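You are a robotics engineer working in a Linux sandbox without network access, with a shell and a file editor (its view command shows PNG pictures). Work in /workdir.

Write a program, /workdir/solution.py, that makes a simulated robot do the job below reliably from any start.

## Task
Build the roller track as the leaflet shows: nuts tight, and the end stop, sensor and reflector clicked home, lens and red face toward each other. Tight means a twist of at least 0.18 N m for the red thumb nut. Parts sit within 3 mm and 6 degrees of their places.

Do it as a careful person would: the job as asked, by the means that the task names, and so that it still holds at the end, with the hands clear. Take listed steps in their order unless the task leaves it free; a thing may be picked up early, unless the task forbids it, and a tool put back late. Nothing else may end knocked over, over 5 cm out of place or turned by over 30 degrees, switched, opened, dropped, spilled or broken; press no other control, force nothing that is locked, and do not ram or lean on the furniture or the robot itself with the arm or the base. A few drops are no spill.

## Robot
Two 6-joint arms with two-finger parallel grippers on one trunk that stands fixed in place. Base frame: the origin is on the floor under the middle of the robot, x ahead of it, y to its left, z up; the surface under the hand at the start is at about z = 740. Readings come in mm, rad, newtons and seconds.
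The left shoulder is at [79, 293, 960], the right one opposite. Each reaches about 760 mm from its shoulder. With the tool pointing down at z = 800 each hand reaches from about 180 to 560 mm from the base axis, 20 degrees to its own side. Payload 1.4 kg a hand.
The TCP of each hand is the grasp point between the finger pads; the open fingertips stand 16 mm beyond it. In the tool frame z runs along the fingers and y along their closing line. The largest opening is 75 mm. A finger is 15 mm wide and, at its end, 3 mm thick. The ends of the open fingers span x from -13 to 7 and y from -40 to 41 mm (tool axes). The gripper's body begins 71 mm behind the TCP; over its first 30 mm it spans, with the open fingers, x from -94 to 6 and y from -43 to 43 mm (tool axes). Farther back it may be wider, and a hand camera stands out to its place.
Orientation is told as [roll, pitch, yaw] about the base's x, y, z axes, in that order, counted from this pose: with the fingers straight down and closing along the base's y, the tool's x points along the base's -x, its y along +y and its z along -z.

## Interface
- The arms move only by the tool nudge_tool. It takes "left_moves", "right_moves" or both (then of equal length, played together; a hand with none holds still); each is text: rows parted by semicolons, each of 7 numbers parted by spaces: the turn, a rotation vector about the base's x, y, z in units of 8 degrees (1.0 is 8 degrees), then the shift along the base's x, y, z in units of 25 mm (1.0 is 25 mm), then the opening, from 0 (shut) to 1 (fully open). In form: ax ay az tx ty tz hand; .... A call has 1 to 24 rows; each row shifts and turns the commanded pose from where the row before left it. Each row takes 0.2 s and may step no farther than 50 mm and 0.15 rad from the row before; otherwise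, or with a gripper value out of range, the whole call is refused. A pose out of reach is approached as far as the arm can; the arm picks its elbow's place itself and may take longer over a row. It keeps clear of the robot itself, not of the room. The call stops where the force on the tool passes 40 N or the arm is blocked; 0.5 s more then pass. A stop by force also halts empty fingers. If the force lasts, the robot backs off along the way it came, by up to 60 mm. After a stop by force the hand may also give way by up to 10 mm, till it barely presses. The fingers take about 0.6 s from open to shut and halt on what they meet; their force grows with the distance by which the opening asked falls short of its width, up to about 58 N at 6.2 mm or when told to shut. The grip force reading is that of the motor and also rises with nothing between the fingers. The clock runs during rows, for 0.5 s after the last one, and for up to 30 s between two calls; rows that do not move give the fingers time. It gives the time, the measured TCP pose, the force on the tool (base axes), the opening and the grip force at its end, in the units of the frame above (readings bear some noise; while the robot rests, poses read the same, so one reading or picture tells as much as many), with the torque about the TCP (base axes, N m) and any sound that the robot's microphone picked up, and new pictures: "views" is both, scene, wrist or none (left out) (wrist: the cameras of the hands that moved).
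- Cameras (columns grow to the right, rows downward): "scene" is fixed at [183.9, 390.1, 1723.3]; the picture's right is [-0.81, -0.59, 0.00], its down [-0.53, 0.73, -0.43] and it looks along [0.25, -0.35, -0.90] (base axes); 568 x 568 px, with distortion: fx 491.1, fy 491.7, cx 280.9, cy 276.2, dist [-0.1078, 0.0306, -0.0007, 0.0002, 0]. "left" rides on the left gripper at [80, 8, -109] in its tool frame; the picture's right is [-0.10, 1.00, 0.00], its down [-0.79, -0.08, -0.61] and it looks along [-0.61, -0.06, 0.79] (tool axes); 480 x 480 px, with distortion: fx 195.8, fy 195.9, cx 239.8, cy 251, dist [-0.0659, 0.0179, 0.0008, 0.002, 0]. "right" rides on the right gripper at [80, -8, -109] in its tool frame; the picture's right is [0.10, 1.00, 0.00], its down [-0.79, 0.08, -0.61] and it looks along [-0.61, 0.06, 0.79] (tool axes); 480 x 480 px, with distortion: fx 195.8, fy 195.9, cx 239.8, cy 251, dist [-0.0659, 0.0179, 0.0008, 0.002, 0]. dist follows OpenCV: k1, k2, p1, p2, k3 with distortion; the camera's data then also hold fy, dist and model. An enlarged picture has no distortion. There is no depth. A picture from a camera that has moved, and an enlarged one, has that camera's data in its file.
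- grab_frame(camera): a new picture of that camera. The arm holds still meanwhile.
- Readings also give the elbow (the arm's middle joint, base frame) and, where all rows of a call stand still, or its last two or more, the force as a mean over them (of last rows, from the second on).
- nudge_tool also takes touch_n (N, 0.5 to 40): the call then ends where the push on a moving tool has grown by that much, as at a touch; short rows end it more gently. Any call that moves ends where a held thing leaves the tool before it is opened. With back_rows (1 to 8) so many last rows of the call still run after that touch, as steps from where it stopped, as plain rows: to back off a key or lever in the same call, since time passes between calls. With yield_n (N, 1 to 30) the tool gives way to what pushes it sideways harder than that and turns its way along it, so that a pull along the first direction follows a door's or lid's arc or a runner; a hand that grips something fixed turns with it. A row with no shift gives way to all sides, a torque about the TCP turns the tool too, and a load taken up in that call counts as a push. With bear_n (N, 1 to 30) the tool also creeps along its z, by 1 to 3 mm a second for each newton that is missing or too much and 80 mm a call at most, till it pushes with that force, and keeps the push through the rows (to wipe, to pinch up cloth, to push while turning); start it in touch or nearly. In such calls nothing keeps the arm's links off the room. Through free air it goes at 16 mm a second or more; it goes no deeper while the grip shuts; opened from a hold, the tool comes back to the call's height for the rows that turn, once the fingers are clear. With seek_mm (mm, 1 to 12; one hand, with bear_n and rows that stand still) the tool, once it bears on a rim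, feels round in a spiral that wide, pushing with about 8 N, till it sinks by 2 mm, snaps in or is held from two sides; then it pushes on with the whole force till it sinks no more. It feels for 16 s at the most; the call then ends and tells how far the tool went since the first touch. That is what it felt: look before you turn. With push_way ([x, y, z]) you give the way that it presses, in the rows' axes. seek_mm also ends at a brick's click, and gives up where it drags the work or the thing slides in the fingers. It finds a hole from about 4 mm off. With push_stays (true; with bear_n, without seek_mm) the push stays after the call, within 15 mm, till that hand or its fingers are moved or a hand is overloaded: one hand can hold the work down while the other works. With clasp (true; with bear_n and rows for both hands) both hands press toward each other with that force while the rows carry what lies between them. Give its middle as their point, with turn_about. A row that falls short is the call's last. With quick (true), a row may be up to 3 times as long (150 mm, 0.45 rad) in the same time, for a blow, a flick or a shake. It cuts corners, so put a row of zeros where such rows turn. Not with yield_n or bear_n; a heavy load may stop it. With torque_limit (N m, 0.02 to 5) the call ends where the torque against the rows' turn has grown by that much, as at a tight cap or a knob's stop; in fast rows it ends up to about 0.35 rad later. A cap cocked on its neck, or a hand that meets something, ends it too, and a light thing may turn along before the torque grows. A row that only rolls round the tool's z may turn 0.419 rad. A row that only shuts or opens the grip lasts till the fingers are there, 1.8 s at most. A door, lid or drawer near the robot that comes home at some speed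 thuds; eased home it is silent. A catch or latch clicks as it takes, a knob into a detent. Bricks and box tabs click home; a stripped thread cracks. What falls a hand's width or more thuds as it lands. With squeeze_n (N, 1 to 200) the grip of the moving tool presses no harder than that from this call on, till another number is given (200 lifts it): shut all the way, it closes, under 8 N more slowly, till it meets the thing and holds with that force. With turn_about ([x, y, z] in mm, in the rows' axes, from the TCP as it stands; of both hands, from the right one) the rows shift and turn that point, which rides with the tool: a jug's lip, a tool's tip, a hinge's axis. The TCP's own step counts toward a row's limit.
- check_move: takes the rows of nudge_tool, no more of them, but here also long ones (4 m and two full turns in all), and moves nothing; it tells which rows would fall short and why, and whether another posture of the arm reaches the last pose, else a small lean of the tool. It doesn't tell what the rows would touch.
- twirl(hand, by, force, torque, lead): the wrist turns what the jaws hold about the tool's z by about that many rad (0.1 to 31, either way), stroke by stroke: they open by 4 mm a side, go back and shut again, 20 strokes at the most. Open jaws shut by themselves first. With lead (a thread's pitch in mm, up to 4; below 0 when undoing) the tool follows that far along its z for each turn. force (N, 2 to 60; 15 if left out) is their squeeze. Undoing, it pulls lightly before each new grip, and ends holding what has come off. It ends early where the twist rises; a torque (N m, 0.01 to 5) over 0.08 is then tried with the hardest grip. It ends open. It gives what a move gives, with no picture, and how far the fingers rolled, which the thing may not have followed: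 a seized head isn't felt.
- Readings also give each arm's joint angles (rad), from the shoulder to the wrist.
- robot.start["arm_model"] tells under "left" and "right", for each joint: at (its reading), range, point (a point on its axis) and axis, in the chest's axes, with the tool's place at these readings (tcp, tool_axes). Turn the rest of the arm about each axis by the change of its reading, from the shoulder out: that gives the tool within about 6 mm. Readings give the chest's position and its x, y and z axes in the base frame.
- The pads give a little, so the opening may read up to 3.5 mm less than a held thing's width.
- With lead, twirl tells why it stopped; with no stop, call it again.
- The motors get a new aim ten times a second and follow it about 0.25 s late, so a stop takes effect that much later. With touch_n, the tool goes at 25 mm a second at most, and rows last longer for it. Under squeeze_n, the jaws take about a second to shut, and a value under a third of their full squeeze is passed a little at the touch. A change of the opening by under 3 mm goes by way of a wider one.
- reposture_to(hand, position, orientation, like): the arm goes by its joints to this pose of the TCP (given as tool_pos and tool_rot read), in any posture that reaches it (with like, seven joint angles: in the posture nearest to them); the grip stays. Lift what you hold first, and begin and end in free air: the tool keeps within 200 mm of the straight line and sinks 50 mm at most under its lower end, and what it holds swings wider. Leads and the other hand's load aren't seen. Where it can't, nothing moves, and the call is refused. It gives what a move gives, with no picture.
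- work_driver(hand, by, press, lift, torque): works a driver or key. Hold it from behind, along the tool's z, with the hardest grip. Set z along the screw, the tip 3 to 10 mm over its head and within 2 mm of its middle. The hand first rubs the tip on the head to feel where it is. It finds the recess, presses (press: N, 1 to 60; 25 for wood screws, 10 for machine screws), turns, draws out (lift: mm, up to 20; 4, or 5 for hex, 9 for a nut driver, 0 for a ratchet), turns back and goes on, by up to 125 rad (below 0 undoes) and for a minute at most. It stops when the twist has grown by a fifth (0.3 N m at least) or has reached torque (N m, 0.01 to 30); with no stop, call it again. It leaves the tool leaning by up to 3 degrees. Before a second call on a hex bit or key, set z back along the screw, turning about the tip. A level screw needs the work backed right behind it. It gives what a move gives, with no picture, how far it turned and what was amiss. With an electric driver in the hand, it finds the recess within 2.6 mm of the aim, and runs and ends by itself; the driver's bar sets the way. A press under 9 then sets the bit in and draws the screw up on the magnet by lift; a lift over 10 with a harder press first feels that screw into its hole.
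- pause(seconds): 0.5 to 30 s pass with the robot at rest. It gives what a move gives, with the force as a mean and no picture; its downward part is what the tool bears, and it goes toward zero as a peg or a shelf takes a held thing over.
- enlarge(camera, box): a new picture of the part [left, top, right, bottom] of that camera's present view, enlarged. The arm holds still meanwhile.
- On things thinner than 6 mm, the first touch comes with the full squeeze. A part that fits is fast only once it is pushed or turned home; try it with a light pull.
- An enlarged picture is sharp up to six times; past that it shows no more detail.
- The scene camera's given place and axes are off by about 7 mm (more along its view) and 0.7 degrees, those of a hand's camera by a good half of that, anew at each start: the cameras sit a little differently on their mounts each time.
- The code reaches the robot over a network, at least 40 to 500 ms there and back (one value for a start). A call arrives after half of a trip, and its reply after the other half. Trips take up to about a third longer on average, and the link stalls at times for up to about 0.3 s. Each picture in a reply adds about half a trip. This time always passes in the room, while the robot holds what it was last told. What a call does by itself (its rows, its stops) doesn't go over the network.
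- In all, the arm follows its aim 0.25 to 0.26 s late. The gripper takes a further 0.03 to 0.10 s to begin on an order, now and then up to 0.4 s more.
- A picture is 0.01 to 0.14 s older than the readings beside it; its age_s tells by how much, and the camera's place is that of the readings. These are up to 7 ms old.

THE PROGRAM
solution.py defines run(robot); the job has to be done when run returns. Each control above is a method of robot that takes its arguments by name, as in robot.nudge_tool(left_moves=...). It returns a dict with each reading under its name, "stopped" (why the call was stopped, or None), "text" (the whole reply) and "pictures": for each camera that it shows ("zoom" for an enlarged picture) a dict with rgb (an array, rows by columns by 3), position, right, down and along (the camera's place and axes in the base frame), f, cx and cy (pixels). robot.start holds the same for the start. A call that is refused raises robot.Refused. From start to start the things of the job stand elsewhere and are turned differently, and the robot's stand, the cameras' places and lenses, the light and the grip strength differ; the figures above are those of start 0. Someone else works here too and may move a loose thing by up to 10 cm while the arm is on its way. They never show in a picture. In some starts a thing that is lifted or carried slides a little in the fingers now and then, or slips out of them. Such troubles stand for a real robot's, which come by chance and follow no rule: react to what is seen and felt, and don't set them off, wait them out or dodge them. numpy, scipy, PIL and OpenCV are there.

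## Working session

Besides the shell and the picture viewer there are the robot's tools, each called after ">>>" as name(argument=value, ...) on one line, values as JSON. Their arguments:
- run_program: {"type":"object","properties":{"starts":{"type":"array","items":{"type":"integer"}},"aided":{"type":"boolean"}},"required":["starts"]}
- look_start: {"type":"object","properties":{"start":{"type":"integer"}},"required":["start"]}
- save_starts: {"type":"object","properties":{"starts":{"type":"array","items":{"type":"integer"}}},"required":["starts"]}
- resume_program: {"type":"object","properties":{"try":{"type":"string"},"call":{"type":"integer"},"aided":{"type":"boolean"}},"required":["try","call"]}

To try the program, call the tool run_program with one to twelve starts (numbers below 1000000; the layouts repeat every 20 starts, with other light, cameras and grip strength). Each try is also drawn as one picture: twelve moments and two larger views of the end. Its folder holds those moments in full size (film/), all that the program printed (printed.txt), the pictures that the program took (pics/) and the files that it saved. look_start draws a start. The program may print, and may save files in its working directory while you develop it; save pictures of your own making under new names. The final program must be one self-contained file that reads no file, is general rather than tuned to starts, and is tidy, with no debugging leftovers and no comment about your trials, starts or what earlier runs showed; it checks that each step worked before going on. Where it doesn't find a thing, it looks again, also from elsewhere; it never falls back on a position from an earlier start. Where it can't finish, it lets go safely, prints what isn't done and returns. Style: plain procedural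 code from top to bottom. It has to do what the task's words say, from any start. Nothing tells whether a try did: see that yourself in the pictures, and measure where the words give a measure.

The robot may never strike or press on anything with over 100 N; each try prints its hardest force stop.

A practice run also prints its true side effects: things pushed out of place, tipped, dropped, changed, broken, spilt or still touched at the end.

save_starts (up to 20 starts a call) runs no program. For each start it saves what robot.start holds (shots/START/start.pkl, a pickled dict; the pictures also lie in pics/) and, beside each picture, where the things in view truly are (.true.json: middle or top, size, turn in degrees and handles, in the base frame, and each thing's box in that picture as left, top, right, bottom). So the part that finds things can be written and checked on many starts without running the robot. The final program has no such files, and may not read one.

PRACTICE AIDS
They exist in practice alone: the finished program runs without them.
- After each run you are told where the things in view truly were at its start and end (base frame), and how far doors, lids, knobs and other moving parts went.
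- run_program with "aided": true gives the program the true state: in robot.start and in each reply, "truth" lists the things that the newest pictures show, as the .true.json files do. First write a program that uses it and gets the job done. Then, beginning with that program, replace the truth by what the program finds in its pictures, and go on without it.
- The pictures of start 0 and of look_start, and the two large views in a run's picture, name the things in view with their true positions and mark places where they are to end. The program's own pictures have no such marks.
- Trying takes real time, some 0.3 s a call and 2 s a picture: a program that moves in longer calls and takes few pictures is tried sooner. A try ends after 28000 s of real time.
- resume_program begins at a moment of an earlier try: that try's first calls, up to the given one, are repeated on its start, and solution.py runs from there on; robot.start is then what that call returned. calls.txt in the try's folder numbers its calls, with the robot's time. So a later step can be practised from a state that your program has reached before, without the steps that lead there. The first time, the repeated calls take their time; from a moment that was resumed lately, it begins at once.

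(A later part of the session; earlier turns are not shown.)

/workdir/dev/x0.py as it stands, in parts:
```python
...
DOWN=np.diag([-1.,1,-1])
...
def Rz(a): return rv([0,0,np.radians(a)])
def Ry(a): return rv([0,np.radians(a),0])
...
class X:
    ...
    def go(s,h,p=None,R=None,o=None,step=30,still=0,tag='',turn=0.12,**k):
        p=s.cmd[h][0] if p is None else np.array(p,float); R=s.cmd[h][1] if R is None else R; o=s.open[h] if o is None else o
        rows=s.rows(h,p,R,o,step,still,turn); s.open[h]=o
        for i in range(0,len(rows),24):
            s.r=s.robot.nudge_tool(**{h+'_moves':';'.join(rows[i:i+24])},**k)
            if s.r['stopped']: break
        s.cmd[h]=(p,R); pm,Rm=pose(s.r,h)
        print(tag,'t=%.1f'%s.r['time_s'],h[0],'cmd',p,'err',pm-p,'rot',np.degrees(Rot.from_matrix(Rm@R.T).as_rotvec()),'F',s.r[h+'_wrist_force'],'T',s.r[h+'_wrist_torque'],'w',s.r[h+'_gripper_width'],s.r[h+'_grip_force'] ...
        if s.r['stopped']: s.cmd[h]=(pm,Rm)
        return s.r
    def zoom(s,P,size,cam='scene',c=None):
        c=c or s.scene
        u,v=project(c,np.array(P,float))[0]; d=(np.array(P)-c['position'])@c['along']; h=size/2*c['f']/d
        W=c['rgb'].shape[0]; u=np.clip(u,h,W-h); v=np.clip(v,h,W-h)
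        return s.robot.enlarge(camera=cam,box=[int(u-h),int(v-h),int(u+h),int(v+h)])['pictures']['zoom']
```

```bash
cd /workdir; d=$(ls -d runs/* | tail -1); cut -c1-250 $d/printed.txt; ls $d/pics | grep png
```

```text
 t=2.5 l cmd [400. 400. 900.] err [-4.3 -0.5  1.7] rot [-0.11  0.11 -0.11] F [-6.2, -0.7, -0.2] T [-0.03, 0.03, -0.07] w 75.0 0.0 q [-0.26  0.5   0.    1.51  1.13  1.57 -0.26]  ["left joints allow a turn about the tool's z of"]
time_s: 2.5
left_tool_pos: [395.7, 399.5, 901.7]
left_tool_rot: [-0.002, 0.002, -0.002]
left_wrist_force: [-6.2, -0.7, -0.2]
left_wrist_torque: [-0.03, 0.03, -0.07]
left_gripper_width: 75.0
left_grip_force: 0.0
left_joint angles: [-0.257, 0.496, 0.0, 1.515, 1.133, 1.569, -0.258]
left_elbow: [201.0, 337.2, 1192.1]
right_tool_pos: [298.5, -402.3, 956.6]
right_tool_rot: [-0.007, 0.002, -0.005]
right_wrist_force: [-0.1, 0.3, 0.1]
right_wrist_torque: [-0.01, 0.02, -0.03]
right_gripper_width: 75.0
right_grip_force: 0.2
right_joint angles: [-0.344, 0.112, 0.0, 1.799, 1.229, 1.578, -0.34]
right_elbow: [107.0, -316.8, 1221.7]
left joints allow a turn about the tool's z of: [1.745, -2.443]
chest position: [-0.0, 0.1, 960.0]
chest axes: [[1.0, 0.0, 0.0], [0.0, 1.0, 0.0], [0.0, 0.0, 1.0]]
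 t=4.0 l cmd [400. 400. 900.] err [-4.1 -0.9  1.7] rot [-0.11  0.11 -0.11] F [-5.1, -0.9, -1.8] T [-0.04, 0.04, -0.04] w 75.0 0.1 q [-0.26  0.5   0.    1.51  1.13  1.57 -0.26]  ['left_mean force', 'right_mean force', "left joints allow a turn about t
 t=5.5 l cmd [400. 400. 900.] err [-4.  -0.9  1.8] rot [-0.11  0.11 -0.11] F [-4.4, -1.0, -0.1] T [-0.07, 0.02, 0.01] w 75.0 0.0 q [-0.26  0.5   0.    1.51  1.13  1.57 -0.26]  ['left_mean force', 'right_mean force', "left joints allow a turn about th
 t=6.4 l cmd [401. 400. 900.] err [-3.6 -0.5  1.6] rot [-0.11  0.   -0.11] F [-5.1, -1.3, -1.5] T [-0.06, 0.04, -0.01] w 75.0 0.0 q [-0.26  0.5   0.    1.51  1.13  1.57 -0.26]  ["left joints allow a turn about the tool's z of"]
 t=7.3 l cmd [402. 400. 900.] err [-3.2 -0.6  1.9] rot [-0.11 -0.11 -0.23] F [-4.0, -0.5, -1.0] T [0.03, -0.05, -0.01] w 75.0 0.0 q [-0.26  0.5   0.    1.5   1.13  1.57 -0.26]  ["left joints allow a turn about the tool's z of"]
 t=8.2 l cmd [403. 400. 900.] err [-2.5 -0.1  1.6] rot [-0.11 -0.17 -0.23] F [-6.1, -1.1, -0.2] T [-0.02, 0.02, -0.03] w 75.0 0.1 q [-0.26  0.51  0.    1.49  1.13  1.57 -0.26]  ["left joints allow a turn about the tool's z of"]
 t=9.2 l cmd [404. 400. 900.] err [-1.6  0.4  1.5] rot [-0.12 -0.29 -0.17] F [-7.6, -1.8, -1.9] T [-0.03, -0.04, 0.0] w 75.0 0.0 q [-0.26  0.52  0.    1.48  1.14  1.57 -0.26]  ["left joints allow a turn about the tool's z of"]
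 t=10.2 l cmd [405. 400. 900.] err [-1.2  0.6  1.8] rot [-0.12 -0.4  -0.17] F [-5.0, -1.4, -0.9] T [0.01, -0.01, -0.05] w 75.0 0.0 q [-0.26  0.52  0.    1.48  1.14  1.57 -0.26]  ["left joints allow a turn about the tool's z of"]
 t=11.1 l cmd [406. 400. 900.] err [-2.1  0.6  1.8] rot [-0.12 -0.4  -0.17] F [-4.2, 0.0, -1.5] T [0.0, -0.06, 0.01] w 75.0 0.0 q [-0.26  0.52  0.    1.48  1.14  1.57 -0.26]  ["left joints allow a turn about the tool's z of"]
 t=12.0 l cmd [405. 400. 900.] err [-1.1  0.5  1.8] rot [-0.12 -0.4  -0.17] F [-4.6, -0.8, -0.1] T [-0.02, 0.0, -0.02] w 75.0 0.0 q [-0.26  0.52  0.    1.48  1.14  1.57 -0.26]  ["left joints allow a turn about the tool's z of"]
 t=12.9 l cmd [404. 400. 900.] err [0.1 0.6 1.8] rot [-0.   -0.52 -0.17] F [-0.7, -0.1, -0.1] T [-0.02, -0.03, -0.05] w 75.0 0.1 q [-0.26  0.52  0.    1.48  1.14  1.57 -0.26]  ["left joints allow a turn about the tool's z of"]
 t=13.8 l cmd [403. 400. 900.] err [0.7 0.6 1.7] rot [-0.   -0.4  -0.17] F [2.5, 1.3, 0.0] T [-0.02, 0.01, 0.01] w 75.0 0.1 q [-0.26  0.52  0.    1.48  1.14  1.57 -0.26]  ["left joints allow a turn about the tool's z of"]
 t=14.7 l cmd [402. 400. 900.] err [1.  0.9 1.1] rot [-0.06 -0.29 -0.11] F [3.2, 1.2, 1.4] T [0.01, 0.0, 0.01] w 75.0 0.0 q [-0.26  0.52  0.    1.48  1.14  1.57 -0.26]  ["left joints allow a turn about the tool's z of"]
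 t=15.6 l cmd [401. 400. 900.] err [-0.3  0.1 -0.5] rot [-0.23  0.12 -0.23] F [3.1, 1.0, 1.6] T [0.02, 0.01, -0.01] w 75.0 0.0 q [-0.26  0.52  0.    1.49  1.14  1.57 -0.26]  ["left joints allow a turn about the tool's z of"]
 t=16.6 l cmd [400. 400. 900.] err [ 0.5  0.3 -0.6] rot [-0.23  0.17 -0.11] F [3.0, 0.7, 1.5] T [-0.03, 0.02, -0.02] w 75.0 0.1 q [-0.26  0.52  0.    1.49  1.14  1.57 -0.26]  ["left joints allow a turn about the tool's z of"]
 t=17.5 l cmd [400. 401. 900.] err [ 0.3  0.  -0.5] rot [-0.23  0.17 -0.11] F [2.9, 0.5, 0.3] T [-0.02, 0.05, 0.01] w 75.0 0.1 q [-0.26  0.52  0.    1.49  1.14  1.57 -0.26]  ["left joints allow a turn about the tool's z of"]
 t=18.4 l cmd [400. 402. 900.] err [ 0.3 -1.  -0.5] rot [-0.23  0.17 -0.11] F [2.7, 0.6, -0.5] T [-0.02, 0.03, 0.02] w 75.0 0.0 q [-0.26  0.52  0.    1.49  1.14  1.57 -0.26]  ["left joints allow a turn about the tool's z of"]
 t=19.3 l cmd [400. 403. 900.] err [ 0.  -1.5 -0.6] rot [-0.23  0.17  0.  ] F [0.7, 0.1, 0.5] T [0.02, -0.01, 0.04] w 75.0 0.0 q [-0.26  0.52  0.    1.49  1.14  1.57 -0.26]  ["left joints allow a turn about the tool's z of"]
 t=20.2 l cmd [400. 404. 900.] err [-0.1 -2.1 -0.6] rot [-0.23  0.17 -0.11] F [5.2, -0.1, 1.5] T [-0.03, 0.04, 0.05] w 75.0 0.0 q [-0.26  0.52  0.    1.49  1.14  1.57 -0.26]  ["left joints allow a turn about the tool's z of"]
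 t=21.2 l cmd [400. 405. 900.] err [-0.4 -2.1 -0.6] rot [-0.23  0.17 -0.11] F [2.0, -0.5, 0.1] T [-0.01, 0.01, 0.05] w 75.0 0.0 q [-0.26  0.52  0.    1.49  1.14  1.57 -0.27]  ["left joints allow a turn about the tool's z of"]
 t=22.1 l cmd [400. 406. 900.] err [-1.  -1.9 -0.8] rot [-0.23  0.29 -0.11] F [0.1, -0.7, -1.0] T [0.0, -0.01, 0.04] w 75.0 0.0 q [-0.27  0.52  0.    1.49  1.14  1.57 -0.27]  ["left joints allow a turn about the tool's z of"]
 t=23.0 l cmd [400. 405. 900.] err [-1.  -0.9 -0.8] rot [-0.23  0.29 -0.11] F [-0.1, -1.3, -0.8] T [-0.04, -0.03, 0.05] w 75.0 0.0 q [-0.27  0.52  0.    1.49  1.14  1.57 -0.27]  ["left joints allow a turn about the tool's z of"]
 t=23.9 l cmd [400. 404. 900.] err [-0.8 -0.2 -0.9] rot [-0.23  0.17 -0.11] F [-1.2, -0.8, -0.5] T [-0.03, -0.04, 0.01] w 75.0 0.1 q [-0.27  0.52  0.    1.49  1.14  1.57 -0.27]  ["left joints allow a turn about the tool's z of"]
 t=24.8 l cmd [400. 403. 900.] err [-0.4  0.3 -0.5] rot [-0.17  0.17 -0.17] F [2.6, 0.3, 0.0] T [-0.02, 0.02, -0.02] w 75.0 0.0 q [-0.26  0.52  0.    1.49  1.14  1.57 -0.27]  ["left joints allow a turn about the tool's z of"]
 t=25.7 l cmd [400. 402. 900.] err [-0.4  0.6 -0.7] rot [-0.17  0.17 -0.29] F [2.2, 0.6, 1.0] T [-0.01, 0.05, -0.01] w 75.0 0.1 q [-0.26  0.52  0.    1.49  1.14  1.57 -0.27]  ["left joints allow a turn about the tool's z of"]
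 t=26.6 l cmd [400. 401. 900.] err [-0.4  1.1 -1. ] rot [-0.17  0.17 -0.29] F [4.6, 1.4, 1.5] T [-0.05, 0.02, -0.07] w 75.0 0.2 q [-0.26  0.52  0.    1.49  1.14  1.57 -0.27]  ["left joints allow a turn about the tool's z of"]
 t=27.6 l cmd [400. 400. 900.] err [-0.4  1.7 -1.2] rot [-0.17  0.29 -0.29] F [1.7, 0.9, -0.1] T [0.0, 0.01, -0.02] w 75.0 0.0 q [-0.26  0.52  0.    1.49  1.14  1.57 -0.26]  ["left joints allow a turn about the tool's z of"]
 t=28.5 l cmd [400. 400. 901.] err [-0.4  1.2 -1.8] rot [-0.17  0.29 -0.29] F [2.9, 1.4, 0.1] T [-0.01, 0.0, -0.04] w 75.0 0.1 q [-0.26  0.52  0.    1.49  1.14  1.57 -0.26]  ["left joints allow a turn about the tool's z of"]
 t=29.4 l cmd [400. 400. 902.] err [-0.6  1.3 -2.7] rot [-0.17  0.29 -0.29] F [0.3, 1.2, 0.1] T [0.01, -0.02, -0.04] w 75.0 0.1 q [-0.26  0.52  0.    1.49  1.14  1.57 -0.26]  ["left joints allow a turn about the tool's z of"]
 t=30.3 l cmd [400. 400. 903.] err [-0.7  1.2 -3.6] rot [-0.23  0.4  -0.29] F [1.4, 1.7, -1.1] T [-0.02, -0.02, -0.04] w 75.0 0.0 q [-0.26  0.52  0.    1.49  1.14  1.57 -0.26]  ["left joints allow a turn about the tool's z of"]
 t=31.3 l cmd [400. 400. 904.] err [-1.   1.1 -4.5] rot [-0.34  0.4  -0.29] F [0.9, 2.3, -1.4] T [0.03, -0.05, -0.03] w 75.0 0.0 q [-0.26  0.52  0.    1.49  1.14  1.57 -0.26]  ["left joints allow a turn about the tool's z of"]
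 t=32.1 l cmd [400. 400. 905.] err [-1.7  0.7 -5.1] rot [-0.29  0.57 -0.29] F [0.2, 1.1, -1.2] T [0.02, -0.07, -0.04] w 75.0 0.1 q [-0.26  0.52  0.    1.49  1.14  1.57 -0.26]  ["left joints allow a turn about the tool's z of"]
 t=33.0 l cmd [400. 400. 906.] err [-1.9  0.6 -6.1] rot [-0.28  0.69 -0.28] F [1.0, 0.4, -1.5] T [0.03, -0.05, -0.08] w 75.0 0.0 q [-0.26  0.52  0.    1.49  1.15  1.57 -0.26]  ["left joints allow a turn about the tool's z of"]
 t=34.0 l cmd [400. 400. 905.] err [-1.6  0.7 -5.1] rot [-0.29  0.57 -0.29] F [1.3, 1.0, -0.7] T [-0.05, -0.02, -0.04] w 75.0 0.1 q [-0.26  0.52  0.    1.49  1.14  1.57 -0.26]  ["left joints allow a turn about the tool's z of"]
 t=34.9 l cmd [400. 400. 904.] err [-1.5  0.7 -4.2] rot [-0.29  0.57 -0.29] F [2.1, 1.3, -0.5] T [-0.03, -0.02, 0.0] w 75.0 0.1 q [-0.26  0.52  0.    1.49  1.14  1.57 -0.26]  ["left joints allow a turn about the tool's z of"]
 t=35.9 l cmd [400. 400. 903.] err [-1.4  0.7 -3.2] rot [-0.29  0.52 -0.29] F [2.7, 1.7, 0.5] T [-0.04, 0.03, -0.04] w 75.0 0.1 q [-0.26  0.52  0.    1.49  1.14  1.57 -0.26]  ["left joints allow a turn about the tool's z of"]
 t=36.9 l cmd [400. 400. 902.] err [-1.4  0.7 -2.1] rot [-0.29  0.57 -0.29] F [1.5, 0.1, -0.7] T [0.0, 0.0, 0.01] w 75.0 0.1 q [-0.26  0.52  0.    1.49  1.14  1.57 -0.26]  ["left joints allow a turn about the tool's z of"]
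 t=37.8 l cmd [400. 400. 901.] err [-1.4  1.1 -1.3] rot [-0.29  0.52 -0.17] F [1.5, 1.2, 0.3] T [-0.02, 0.02, 0.0] w 75.0 0.0 q [-0.26  0.52  0.    1.49  1.14  1.57 -0.26]  ["left joints allow a turn about the tool's z of"]
 t=38.7 l cmd [400. 400. 900.] err [-1.2  0.7 -0.3] rot [-0.29  0.52 -0.29] F [-0.1, 0.2, -0.6] T [0.01, 0.0, 0.02] w 75.0 0.0 q [-0.26  0.52  0.    1.49  1.14  1.57 -0.26]  ["left joints allow a turn about the tool's z of"]
 t=40.2 l cmd [450. 300. 900.] err [-0.3  0.4  1.5] rot [-0.4  -0.52 -0.17] F [-6.9, 0.2, -0.7] T [-0.01, -0.07, -0.05] w 75.0 0.0 q [-0.    0.65  0.    1.26  1.22  1.56 -0.01]  ["left joints allow a turn about the tool's z of"]
 t=44.2 l cmd [450. 300. 900.] err [-0.2 -1.4 -2.3] rot [-0.17  0.69 -0.79] F [5.5, 0.2, 0.4] T [-0.01, 0.08, -0.03] w 75.0 0.1 q [-0.11  0.51  0.    1.51  1.13  1.57  1.45]  ["left joints allow a turn about the tool's z of"]
 t=48.6 l cmd [600. 200. 850.] err [-3.8  5.8  2.1] rot [0.36 0.82 0.67] F [-7.7, 0.6, -0.9] T [-0.02, 0.04, 0.04] w 0.0 41.2 q [0.18 0.71 0.   1.48 0.27 1.58 0.01]  ["left joints allow a turn about the tool's z of"]
left hand would fall short: row 2 (row 2: the arm is stretched; short by 53.0 mm and 0.0 rad; no clear posture reaches the last pose from here; it does with the tool turned by [-0.087, -0.524, 0.0] rad about the base axes)
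 t=50.6 l cmd [620. 130. 830.] err [-0.3  4.1  5. ] rot [-0.17 -0.48 -0.05] F [-9.0, 3.2, 0.1] T [-0.07, -0.09, 0.03] w 0.0 41.2 q [0.29 0.88 0.   1.27 0.29 1.59 0.02]  ["left joints allow a turn about the tool's z of"]
 t=52.0 l cmd [620. 187. 830.] err [-4.9  0.8 -9.4] rot [0.68 1.67 0.17] F [9.6, -2.3, -1.5] T [0.0, 0.13, 0.05] w 0.0 40.7 q [ 0.19  0.85  0.    1.35  0.27  1.53 -0.05]  ["left joints allow a turn about the tool's z of"]
 t=52.8 l cmd [610. 187. 830.] err [-2.1  2.6 -5. ] rot [0.61 1.09 0.24] F [8.2, -2.1, -1.4] T [0.02, 0.1, -0.03] w 0.0 41.1 q [ 0.19  0.81  0.    1.41  0.24  1.53 -0.05]  ["left joints allow a turn about the tool's z of"]
000_left.png
000_right.png
000_scene.png
047_left.png
047_scene.png
048_zoom.png
049_left.png
049_scene.png
050_zoom.png
051_left.png
051_scene.png
052_zoom.png
054_left.png
054_scene.png
057_zoom.png
```

```bash
cd /workdir; cat > dev/mont.py <<'E'
import sys
from PIL import Image, ImageDraw
out,cols,size=sys.argv[1],int(sys.argv[2]),int(sys.argv[3]); fs=sys.argv[4:]
rows=(len(fs)+cols-1)//cols
im=Image.new('RGB',(cols*size,rows*size))
for i,f in enumerate(fs):
    a=Image.open(f).convert('RGB'); s=size/max(a.size); a=a.resize((int(a.size[0]*s),int(a.size[1]*s)),Image.LANCZOS)
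    ImageDraw.Draw(a).text((3,3),'/'.join(f.split('/')[-3::2])[-34:],fill=(255,255,0))
    im.paste(a,((i%cols)*size,(i//cols)*size))
im.save(out)
E
p=runs/003_start3/pics; python3 dev/mont.py tmp/a.png 3 540 $p/048_zoom.png $p/050_zoom.png $p/052_zoom.png $p/047_left.png $p/051_left.png $p/057_zoom.png
```

```text
(no output)
```

View /workdir/tmp/a.png

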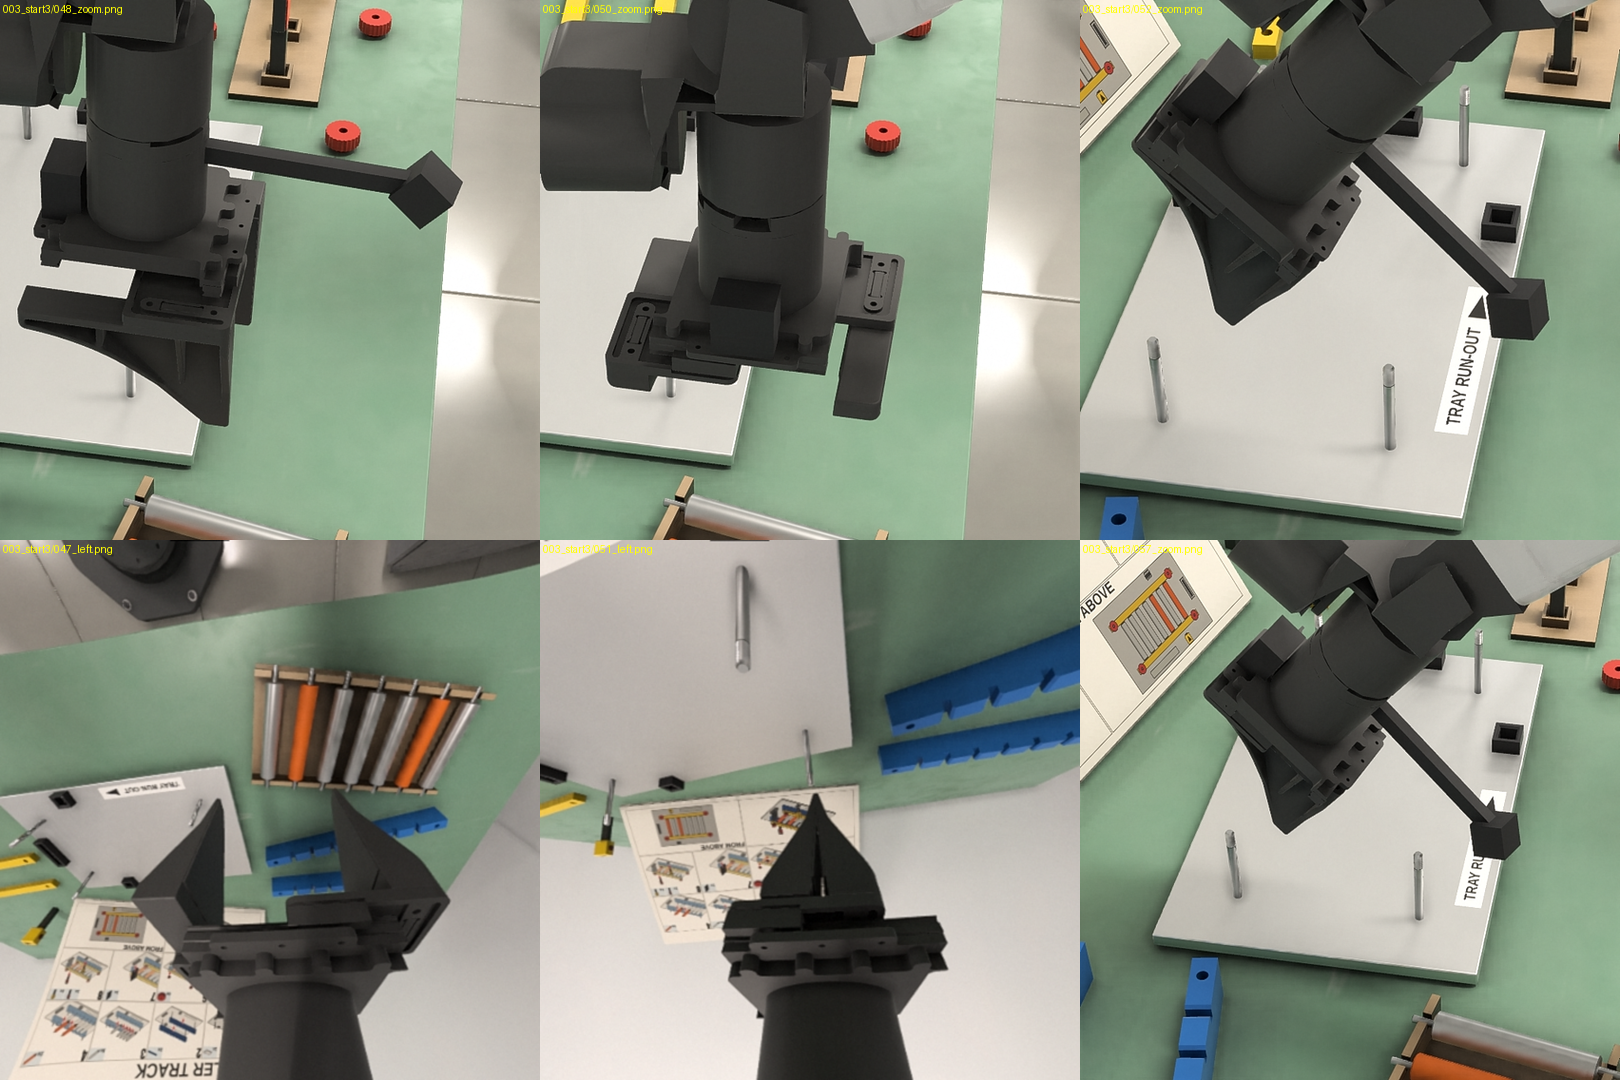

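```bash
cd /workdir; sed -i "s/,\[k for k in s.r if k not in s.robot.start and k not in('pictures',)\])/,[(k,s.r[k]) for k in s.r if k not in s.robot.start and k not in('pictures','truth') and 'allow' not in k and 'mean' not in k] or '')/" dev/x0.py
cat > dev/e2.py <<'E'
def tr(r,name):
    return [(t['centre'],t['yaw'],t['tilt'],t['foot_top_z']) for t in r.get('truth',[]) if name in t['name']] if isinstance(r.get('truth'),list) else r.get('truth')
def run(robot):
    x=X(robot)
    R=Rz(-10)@Ry(-15)@DOWN
    x.go('left',[500,250,900],R)
    x.go('left',[547,187,850],R,o=0.6)
    x.go('left',[547,187,785],R,step=10,touch_n=15)
    x.zoom([560,150,790],240)
    x.go('left',o=0,still=3)
    x.zoom([560,150,790],240)
    for i in range(5):
        x.go('left',x.cmd['left'][0]+[-6,0,0],step=5,tag='pull')
    x.zoom([560,150,790],240)
    x.go('left',[547,187,785],R,step=10)
    x.go('left',o=0.6,still=3)
    x.go('left',[540,187,900],R)
    # rail with leaning closing line
    R=Rz(10)@Ry(-25)@Rz(90)@DOWN
    x.go('left',[560,380,900],R)
    x.go('left',[620,411,830],R,o=0.7)
    r=x.go('left',[620,411,772],R,step=10,touch_n=15,views='both'); print(tr(r,'rail'))
    x.zoom([620,411,790],200)
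    r=x.go('left',o=0,still=3,views='both'); print(tr(r,'rail'))
    x.zoom([620,411,790],200)
    r=x.go('left',[620,411,830],step=10,views='both'); print(tr(r,'rail'))
    x.zoom([620,411,830],200)
    r=x.go('left',[620,411,775],step=10,views='both'); print(tr(r,'rail'))
    r=x.go('left',o=0.7,still=3,views='both'); print(tr(r,'rail'))
    x.go('left',[600,411,900])
    # camera against the table
    R=Rz(15)@Ry(-65)@DOWN
    x.go('left',[700,610,900],R,o=0)
    x.go('left',[700,610,820],R,o=0)
    for i in range(4):
        x.go('left',x.cmd['left'][0]+[0,0,-12],R,step=10,touch_n=10,tag='cam')
    x.zoom([620,580,790],260)
    x.go('left',[700,610,900],R,o=0)
E
cat dev/x0.py dev/e2.py > solution.py
```

```text
(no output)
```

>>> run_program(starts=[3], aided=true)

```text
start 3: the program ran to its end; ended at 53 s after 34 calls; force stops 0; side effects: none; picture: runs/004_start3/film.png
truly, at the start (base frame, mm): notched rail middle [620.0, 411.0, 757.0], turned -80.0 degrees; guide strip middle [614.0, -284.0, 746.0], turned -85.0 degrees; notched rail middle [732.0, 413.0, 757.0], turned -91.0 degrees; guide strip middle [689.0, -302.0, 746.0], turned -84.0 degrees; steel roller middle [470.0, 443.0, 760.0], turned -101.0 degrees; steel roller middle [483.0, 514.0, 760.0], turned -101.0 degrees; steel roller middle [444.0, 302.0, 760.0], turned -101.0 degrees; steel roller middle [463.0, 408.0, 760.0], turned -101.0 degrees; orange roller middle [450.0, 337.0, 760.0], turned -101.0 degrees; steel roller middle [457.0, 373.0, 760.0], turned -101.0 degrees; orange roller middle [477.0, 478.0, 760.0], turned -101.0 degrees; red thumb nut middle [405.0, -258.0, 747.0], turned 15.0 degrees; red thumb nut middle [417.0, -99.0, 747.0], turned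 -89.0 degrees; red thumb nut middle [549.0, -430.0, 747.0], turned 40.0 degrees; red thumb nut middle [543.0, -221.0, 747.0], turned -170.0 degrees; end stop middle [475.0, -305.0, 776.0], turned -90.0 degrees
truly, at the end (base frame, mm): notched rail middle [636.0, 415.0, 757.0], turned -81.0 degrees; guide strip middle [614.0, -284.0, 746.0], turned -85.0 degrees; notched rail middle [732.0, 413.0, 757.0], turned -91.0 degrees; guide strip middle [689.0, -302.0, 746.0], turned -84.0 degrees; steel roller middle [470.0, 443.0, 760.0], turned -101.0 degrees; steel roller middle [483.0, 514.0, 760.0], turned -101.0 degrees; steel roller middle [444.0, 302.0, 760.0], turned -101.0 degrees; steel roller middle [463.0, 408.0, 760.0], turned -101.0 degrees; orange roller middle [450.0, 337.0, 760.0], turned -101.0 degrees; steel roller middle [457.0, 373.0, 760.0], turned -101.0 degrees; orange roller middle [477.0, 478.0, 760.0], turned -101.0 degrees; red thumb nut middle [405.0, -258.0, 747.0], turned 15.0 degrees; red thumb nut middle [417.0, -99.0, 747.0], turned -89.0 degrees; red thumb nut middle [549.0, -430.0, 747.0], turned 40.0 degrees; red thumb nut middle [543.0, -221.0, 747.0], turned -170.0 degrees; end stop middle [475.0, -305.0, 776.0], turned -90.0 degrees
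01, -0.09, -0.02] w 15.4 57.3 q [-0.28  0.94  0.    1.21  0.6   1.52  1.46]  
[([617.0, 410.0, 782.0], -81.0, 19, [763.0, 802.0]), ([732.0, 413.0, 757.0], -91.0, 0, [740.0, 774.0])]
 t=36.8 l cmd [620. 411. 775.] err [0.1 0.  8.6] rot [ 0.25 -0.46 -0.19] F [-0.7, -1.2, 2.1] T [0.06, 0.1, -0.04] w 15.4 57.0 q [-0.29  0.99  0.    1.24  0.47  1.52  1.47]  
[([629.0, 413.0, 759.0], -81.0, 22, [740.0, 777.0]), ([732.0, 413.0, 757.0], -91.0, 0, [740.0, 774.0])]
 t=38.8 l cmd [620. 411. 775.] err [ 0.3 -0.2  7.7] rot [ 0.29 -0.34 -0.13] F [-1.9, 0.2, 0.7] T [-0.01, 0.11, -0.04] w 52.4 0.0 q [-0.28  0.99  0.    1.24  0.46  1.52  1.47]  
[([636.0, 415.0, 757.0], -81.0, 0, [740.0, 774.0]), ([732.0, 413.0, 757.0], -91.0, 0, [740.0, 774.0])]
 t=40.7 l cmd [600. 411. 900.] err [ -2.4  -0.8 -13. ] rot [-0.1   1.22  0.27] F [-1.2, -0.3, -1.9] T [0.03, -0.15, 0.03] w 52.4 0.1 q [-0.29  0.78  0.    1.19  0.75  1.52  1.47]  
 t=44.2 l cmd [700. 610. 900.] err [-2.  -3.5  1.4] rot [-0.54  0.47  0.16] F [-12.7, -7.2, -0.3] T [-0.01, 0.07, 0.05] w 0.0 40.4 q [-0.49  1.16  0.    0.73  0.14  1.37 -0.09]  
 t=45.5 l cmd [700. 610. 820.] err [ 2.2  1.1 12.7] rot [ 0.01 -0.5   0.32] F [6.7, 3.0, 0.2] T [-0.07, 0.14, 0.06] w 0.0 40.2 q [-0.49  1.27  0.    0.8  -0.06  1.36 -0.09]  
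cam t=46.7 l cmd [700. 610. 808.] err [ 0.9  1.4 12.2] rot [ 0.03 -0.56  0.32] F [1.3, -0.2, 1.2] T [-0.08, 0.04, 0.04] w 0.0 41.3 q [-0.49  1.29  0.    0.81 -0.1   1.36 -0.09]  
cam t=47.8 l cmd [700. 610. 796.] err [ 0.7 -0.5  9.5] rot [-0.13 -0.36  0.17] F [3.8, 2.3, 0.3] T [-0.06, 0.11, -0.04] w 0.0 40.8 q [-0.49  1.32  0.    0.81 -0.12  1.36 -0.09]  
cam t=49.4 l cmd [700. 610. 784.] err [-0.8 -0.4  7.2] rot [-0.3   0.    0.25] F [3.2, 2.7, -0.2] T [0.02, 0.02, 0.02] w 0.0 41.2 q [-0.49  1.34  0.    0.81 -0.14  1.36 -0.09] stopped in row 2 (left hand): the force on the tool changed by as much as was asked; the commanded pose now lies on the row's line, as far along as the tool got [('stopped in row 2 (left hand)', "the force on the tool changed by as much as was asked; the commanded pose now lies on the row's line, as far along as the tool got")]
cam t=50.6 l cmd [699.2 609.6 779.2] err [ 0.2  1.1 11.8] rot [ 0.26 -0.32 -0.03] F [2.5, 0.9, 0.0] T [-0.08, 0.09, 0.03] w 0.0 41.4 q [-0.5   1.35  0.    0.82 -0.15  1.36 -0.1 ]  
 t=52.6 l cmd [700. 610. 900.] err [ -1.5  -1.5 -15. ] rot [-0.61  1.29  0.01] F [-6.9, -4.0, -1.4] T [0.06, -0.12, 0.0] w 0.0 41.2 q [-0.49  1.2   0.    0.71  0.13  1.36 -0.1 ]
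```

```bash
cd /workdir; d=$(ls -d runs/* | tail -1); head -14 $d/printed.txt | cut -c1-330; python3 dev/mont.py tmp/a.png 4 420 $d/pics/*zoom.png
```

```text
 t=3.6 l cmd [500. 250. 900.] err [-2.2 -0.7  1.6] rot [-0.4  -0.06 -0.13] F [-8.5, 1.6, -1.1] T [-0.04, -0.04, -0.08] w 75.0 0.0 q [ 0.11  0.61  0.    1.33  0.94  1.55 -0.06]  
 t=5.1 l cmd [547. 187. 850.] err [-0.7  1.5  4.4] rot [-0.32 -0.54 -0.26] F [-8.6, 3.0, -1.4] T [-0.05, -0.09, -0.07] w 45.0 0.1 q [0.23 0.9  0.   1.02 0.95 1.58 0.04]  
 t=8.4 l cmd [547. 187. 785.] err [ 2.7 -0.1  8.8] rot [-0.36 -0.76 -0.26] F [2.0, -0.9, 1.9] T [0.0, 0.12, -0.03] w 45.0 0.0 q [0.23 0.97 0.   1.13 0.76 1.58 0.04]  
 t=10.5 l cmd [547. 187. 785.] err [1.5 0.1 6.2] rot [-0.28 -0.66 -0.07] F [0.1, 1.3, 0.9] T [-0.04, 0.03, -0.01] w 0.0 43.5 q [0.23 0.97 0.   1.14 0.76 1.58 0.05]  
pull t=11.9 l cmd [541. 187. 785.] err [-1.3  1.7 -3.5] rot [-0.03  0.81 -0.13] F [4.8, -1.2, -0.4] T [-0.01, 0.04, -0.04] w 0.0 43.5 q [0.23 0.97 0.   1.18 0.74 1.58 0.05]  
pull t=13.0 l cmd [535. 187. 785.] err [ 5.2  0.9 -4.6] rot [-0.24 -0.38 -0.13] F [6.8, -1.7, -0.6] T [-0.02, 0.12, -0.06] w 0.0 43.7 q [0.23 0.95 0.   1.22 0.7  1.58 0.05]  
pull t=14.2 l cmd [529. 187. 785.] err [11.6  0.8 -4. ] rot [-0.44 -1.85 -0.12] F [8.0, -1.1, -1.4] T [-0.06, 0.14, -0.06] w 0.0 43.9 q [0.23 0.93 0.   1.26 0.66 1.58 0.05]  
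pull t=15.3 l cmd [523. 187. 785.] err [17.6  0.1 -1.6] rot [-0.57 -3.23 -0.03] F [11.4, -1.6, -1.9] T [0.04, 0.12, -0.06] w 0.0 43.5 q [0.23 0.9  0.   1.31 0.61 1.59 0.05]  
pull t=16.4 l cmd [517. 187. 785.] err [22.6 -0.6  0.2] rot [-0.77 -4.36  0.03] F [10.1, -1.3, -1.5] T [-0.03, 0.14, -0.12] w 0.0 43.6 q [0.23 0.88 0.   1.34 0.58 1.59 0.06]  
 t=18.0 l cmd [547. 187. 785.] err [-0.6  0.   2.3] rot [ 0.2  -0.45  0.16] F [-9.3, 1.2, 0.2] T [0.03, -0.09, 0.01] w 0.0 43.9 q [0.23 0.97 0.   1.16 0.74 1.59 0.05]  
 t=19.7 l cmd [547. 187. 785.] err [ 0.5 -0.4  2.4] rot [ 0.17 -0.62  0.16] F [-5.8, 1.3, 1.2] T [0.05, -0.07, 0.04] w 45.0 0.1 q [0.23 0.98 0.   1.15 0.75 1.59 0.06]  
 t=21.4 l cmd [540. 187. 900.] err [ -4.2   0.7 -10.8] rot [0.61 1.22 0.02] F [-8.0, 2.0, -2.2] T [-0.02, -0.08, -0.04] w 45.0 0.1 q [0.23 0.87 0.   0.92 1.1  1.59 0.06]  
 t=25.2 l cmd [560. 380. 900.] err [-1.7 -1.9 -5.6] rot [-0.23  0.68 -0.71] F [5.9, 2.3, 0.6] T [-0.02, 0.12, -0.09] w 45.0 0.0 q [-0.26  0.58  0.    1.5   0.64  1.53  1.49]  
 t=26.8 l cmd [620. 411. 830.] err [-5.  -2.8  2.7] rot [-0.    0.02  0.38] F [-7.9, -2.7, 0.2] T [-0.01, 0.03, 0.02] w 53.0 0.0 q [-0.28  0.89  0.    1.22  0.6   1.53  1.48]  
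```

View /workdir/tmp/a.png

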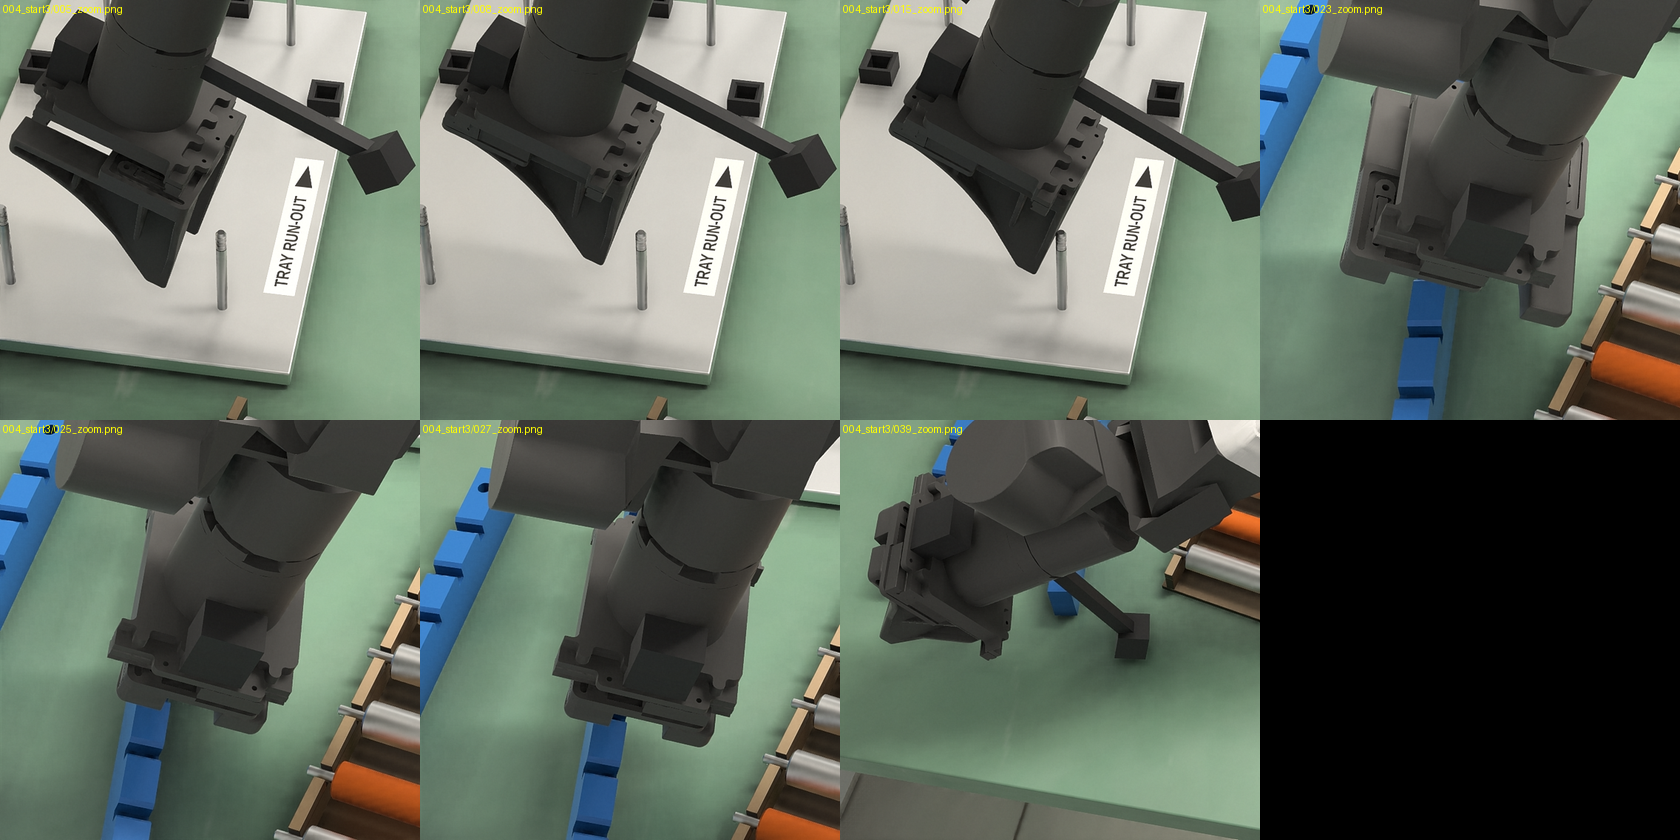

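```bash
cd /workdir; cat > dev/e3.py <<'E'
def run(robot):
    x=X(robot)
    R=Rz(-10)@Ry(-15)@DOWN
    x.go('left',[500,250,900],R)
    x.go('left',[522,187,850],R,o=0.6)
    x.go('left',[522,187,775],R,step=10)
    x.go('left',o=0,still=3)
    x.zoom([560,150,790],300)
    for i in range(5):
        x.go('left',x.cmd['left'][0]+[0,20,0],step=10,tag='pull')
    x.zoom([560,150,790],300)
    x.go('left',[522,187,775],R,step=10)
    x.go('left',o=0.6,still=3)
    x.zoom([560,150,790],300)
    x.go('left',[540,187,900],R)
    R=Rz(15)@Ry(-65)@DOWN
    x.go('left',[700,610,900],R,o=0)
    x.go('left',[700,610,790],R,o=0)
    for i in range(5):
        x.go('left',x.cmd['left'][0]+[0,0,-10],R,step=10,tag='cam')
    x.zoom([620,580,790],260)
    x.go('left',[700,610,900],R,o=0)
E
cat dev/x0.py dev/e3.py > solution.py
```

```text
(no output)
```

>>> run_program(starts=[3])

```text
start 3: the program ran to its end; ended at 34 s after 24 calls; force stops 0; side effects: none; picture: runs/005_start3/film.png
truly, at the start (base frame, mm): notched rail middle [620.0, 411.0, 757.0], turned -80.0 degrees; guide strip middle [614.0, -284.0, 746.0], turned -85.0 degrees; notched rail middle [732.0, 413.0, 757.0], turned -91.0 degrees; guide strip middle [689.0, -302.0, 746.0], turned -84.0 degrees; steel roller middle [470.0, 443.0, 760.0], turned -101.0 degrees; steel roller middle [483.0, 514.0, 760.0], turned -101.0 degrees; steel roller middle [444.0, 302.0, 760.0], turned -101.0 degrees; steel roller middle [463.0, 408.0, 760.0], turned -101.0 degrees; orange roller middle [450.0, 337.0, 760.0], turned -101.0 degrees; steel roller middle [457.0, 373.0, 760.0], turned -101.0 degrees; orange roller middle [477.0, 478.0, 760.0], turned -101.0 degrees; red thumb nut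 middle [405.0, -258.0, 747.0], turned 15.0 degrees; red thumb nut middle [417.0, -99.0, 747.0], turned -89.0 degrees; red thumb nut middle [549.0, -430.0, 747.0], turned 40.0 degrees; red thumb nut middle [543.0, -221.0, 747.0], turned -170.0 degrees; end stop middle [475.0, -305.0, 776.0], turned -90.0 degrees
truly, at the end (base frame, mm): notched rail middle [620.0, 411.0, 757.0], turned -80.0 degrees; guide strip middle [614.0, -284.0, 746.0], turned -85.0 degrees; notched rail middle [732.0, 413.0, 757.0], turned -91.0 degrees; guide strip middle [689.0, -302.0, 746.0], turned -84.0 degrees; steel roller middle [470.0, 443.0, 760.0], turned -101.0 degrees; steel roller middle [483.0, 514.0, 760.0], turned -101.0 degrees; steel roller middle [444.0, 302.0, 760.0], turned -101.0 degrees; steel roller middle [463.0, 408.0, 760.0], turned -101.0 degrees; orange roller middle [450.0, 337.0, 760.0], turned -101.0 degrees; steel roller middle [457.0, 373.0, 760.0], turned -101.0 degrees; orange roller middle [477.0, 478.0, 760.0], turned -101.0 degrees; red thumb nut middle [405.0, -258.0, 747.0], turned 15.0 degrees; red thumb nut middle [417.0, -99.0, 747.0], turned -89.0 degrees; red thumb nut middle [549.0, -430.0, 747.0], turned 40.0 degrees; red thumb nut middle [543.0, -221.0, 747.0], turned -170.0 degrees; end stop middle [475.0, -305.0, 776.0], turned -90.0 degrees
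 
pull t=12.6 l cmd [522. 247. 775.] err [  5.3 -45.9   8.2] rot [-5.01 -1.63 -2.75] F [3.4, -11.9, 1.8] T [0.92, -0.01, 0.17] w 6.1 56.6 q [ 0.18  0.86  0.    1.39  0.59  1.48 -0.02]  
pull t=13.8 l cmd [522. 267. 775.] err [  6.9 -59.9   7.8] rot [-6.06 -2.21 -5.05] F [1.9, -13.2, -0.3] T [0.99, -0.25, 0.14] w 6.5 56.6 q [ 0.16  0.85  0.    1.41  0.57  1.45 -0.07]  
pull t=14.8 l cmd [522. 287. 775.] err [ 11.2 -60.7   8.1] rot [-6.25 -3.08 -5.61] F [2.1, -13.7, 4.6] T [1.1, -0.72, 0.02] w 6.4 56.7 q [ 0.12  0.85  0.    1.42  0.55  1.43 -0.12]  
 t=17.8 l cmd [522. 187. 775.] err [ 9.6 30.8  7.3] rot [ 0.81 -1.64  3.19] F [-5.4, 10.3, 0.9] T [-1.33, -0.32, -0.06] w 6.2 56.9 q [0.18 0.88 0.   1.36 0.62 1.61 0.05]  
 t=19.6 l cmd [522. 187. 775.] err [ 5.6 13.8  4.5] rot [ 1.85 -1.32  1.11] F [-3.9, 3.8, 0.7] T [-0.16, -0.05, -0.01] w 45.5 1.1 q [0.22 0.89 0.   1.35 0.63 1.62 0.06]  
 t=21.9 l cmd [540. 187. 900.] err [-1.8  2.7 -5.8] rot [0.61 0.29 0.18] F [4.3, -0.9, -0.8] T [0.03, 0.04, 0.02] w 45.4 0.1 q [0.23 0.86 0.   0.92 1.1  1.59 0.05]  
 t=25.8 l cmd [700. 610. 900.] err [-3.4 -2.6  3.4] rot [ 0.25  0.51 -0.13] F [-2.3, -0.3, -0.9] T [-0.01, 0.13, 0.0] w 0.0 43.7 q [-0.49  1.15  0.    0.76  0.12  1.37 -0.11]  
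 t=27.2 l cmd [700. 610. 790.] err [-0.4 -0.6  9.5] rot [ 0.66 -0.34  0.01] F [-2.3, -1.3, 1.3] T [-0.02, 0.13, 0.02] w 0.0 43.4 q [-0.49  1.32  0.    0.84 -0.15  1.36 -0.11]  
cam t=28.1 l cmd [700. 610. 780.] err [-2.7 -2.   2.5] rot [ 0.25  0.39 -0.01] F [-6.2, -3.0, 2.2] T [0.02, 0.06, -0.01] w 0.0 44.0 q [-0.49  1.35  0.    0.84 -0.16  1.36 -0.1 ]  
cam t=29.0 l cmd [700. 610. 770.] err [-0.1 -0.1 13.7] rot [ 0.61 -0.35  0.02] F [-8.8, -5.1, 5.0] T [-0.14, 0.47, 0.01] w 0.0 43.2 q [-0.49  1.36  0.    0.82 -0.17  1.36 -0.1 ]  
cam t=29.9 l cmd [700. 610. 760.] err [ 2.8  0.7 25.1] rot [ 0.87 -0.93  0.05] F [-7.2, -2.9, 6.5] T [-0.25, 0.95, -0.01] w 0.0 44.2 q [-0.49  1.37  0.    0.8  -0.17  1.36 -0.1 ]  
cam t=30.8 l cmd [700. 610. 750.] err [ 5.5  2.  36.2] rot [ 1.13 -1.58  0.09] F [-13.3, -6.6, 11.0] T [-0.4, 1.51, 0.04] w 0.0 43.8 q [-0.49  1.39  0.    0.78 -0.17  1.36 -0.1 ]  
cam t=31.8 l cmd [700. 610. 740.] err [ 7.2  2.9 46.7] rot [ 1.21 -1.85  0.03] F [-9.6, -3.6, 13.5] T [-0.55, 2.06, 0.0] w 0.0 43.6 q [-0.49  1.4   0.    0.76 -0.17  1.36 -0.1 ]  
 t=34.0 l cmd [700. 610. 900.] err [ -1.4  -1.4 -20.1] rot [-0.46  1.21  0.21] F [-7.9, -4.2, -2.6] T [0.05, -0.12, 0.04] w 0.0 43.2 q [-0.49  1.2   0.    0.73  0.11  1.37 -0.1 ]
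```

```bash
cd /workdir; d=$(ls -d runs/* | tail -1); head -10 $d/printed.txt | cut -c1-230; python3 dev/mont.py tmp/a.png 4 420 $d/pics/*zoom.png
```

```text
 t=3.6 l cmd [500. 250. 900.] err [-2.6 -0.6  0.9] rot [-0.15  0.13 -0.24] F [-7.4, 1.5, -0.7] T [-0.04, -0.01, -0.08] w 75.0 0.0 q [ 0.11  0.61  0.    1.33  0.94  1.55 -0.06]  
 t=5.0 l cmd [522. 187. 850.] err [-4.8  1.7  3.5] rot [-0.42  0.47  0.07] F [-7.1, 2.8, -0.7] T [-0.03, 0.02, -0.08] w 45.0 0.1 q [0.24 0.78 0.   1.23 0.87 1.58 0.06]  
 t=7.2 l cmd [522. 187. 775.] err [ 2.2 -1.5  8. ] rot [-0.37 -0.53 -0.05] F [0.2, -0.1, 1.9] T [-0.01, 0.11, -0.06] w 45.0 0.0 q [0.24 0.89 0.   1.34 0.65 1.58 0.07]  
 t=9.0 l cmd [522. 187. 775.] err [3.3 6.  7.8] rot [ 0.12 -0.61  0.55] F [1.0, 3.8, 3.3] T [-0.65, 0.0, -0.02] w 6.2 56.7 q [0.23 0.89 0.   1.34 0.65 1.59 0.06]  
pull t=10.4 l cmd [522. 207. 775.] err [ 4.4 -9.9  7.9] rot [-1.8  -0.69  0.26] F [4.7, -2.1, 2.7] T [-0.29, 0.23, 0.06] w 5.8 56.9 q [0.21 0.88 0.   1.35 0.63 1.55 0.04]  
pull t=11.5 l cmd [522. 227. 775.] err [  4.9 -27.9   7.9] rot [-2.82 -1.3  -1.44] F [4.0, -7.1, 2.5] T [0.53, 0.13, 0.15] w 5.8 56.9 q [0.2  0.87 0.   1.38 0.61 1.53 0.01]  
pull t=12.6 l cmd [522. 247. 775.] err [  5.3 -45.9   8.2] rot [-5.01 -1.63 -2.75] F [3.4, -11.9, 1.8] T [0.92, -0.01, 0.17] w 6.1 56.6 q [ 0.18  0.86  0.    1.39  0.59  1.48 -0.02]  
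pull t=13.8 l cmd [522. 267. 775.] err [  6.9 -59.9   7.8] rot [-6.06 -2.21 -5.05] F [1.9, -13.2, -0.3] T [0.99, -0.25, 0.14] w 6.5 56.6 q [ 0.16  0.85  0.    1.41  0.57  1.45 -0.07]  
pull t=14.8 l cmd [522. 287. 775.] err [ 11.2 -60.7   8.1] rot [-6.25 -3.08 -5.61] F [2.1, -13.7, 4.6] T [1.1, -0.72, 0.02] w 6.4 56.7 q [ 0.12  0.85  0.    1.42  0.55  1.43 -0.12]  
 t=17.8 l cmd [522. 187. 775.] err [ 9.6 30.8  7.3] rot [ 0.81 -1.64  3.19] F [-5.4, 10.3, 0.9] T [-1.33, -0.32, -0.06] w 6.2 56.9 q [0.18 0.88 0.   1.36 0.62 1.61 0.05]  
```

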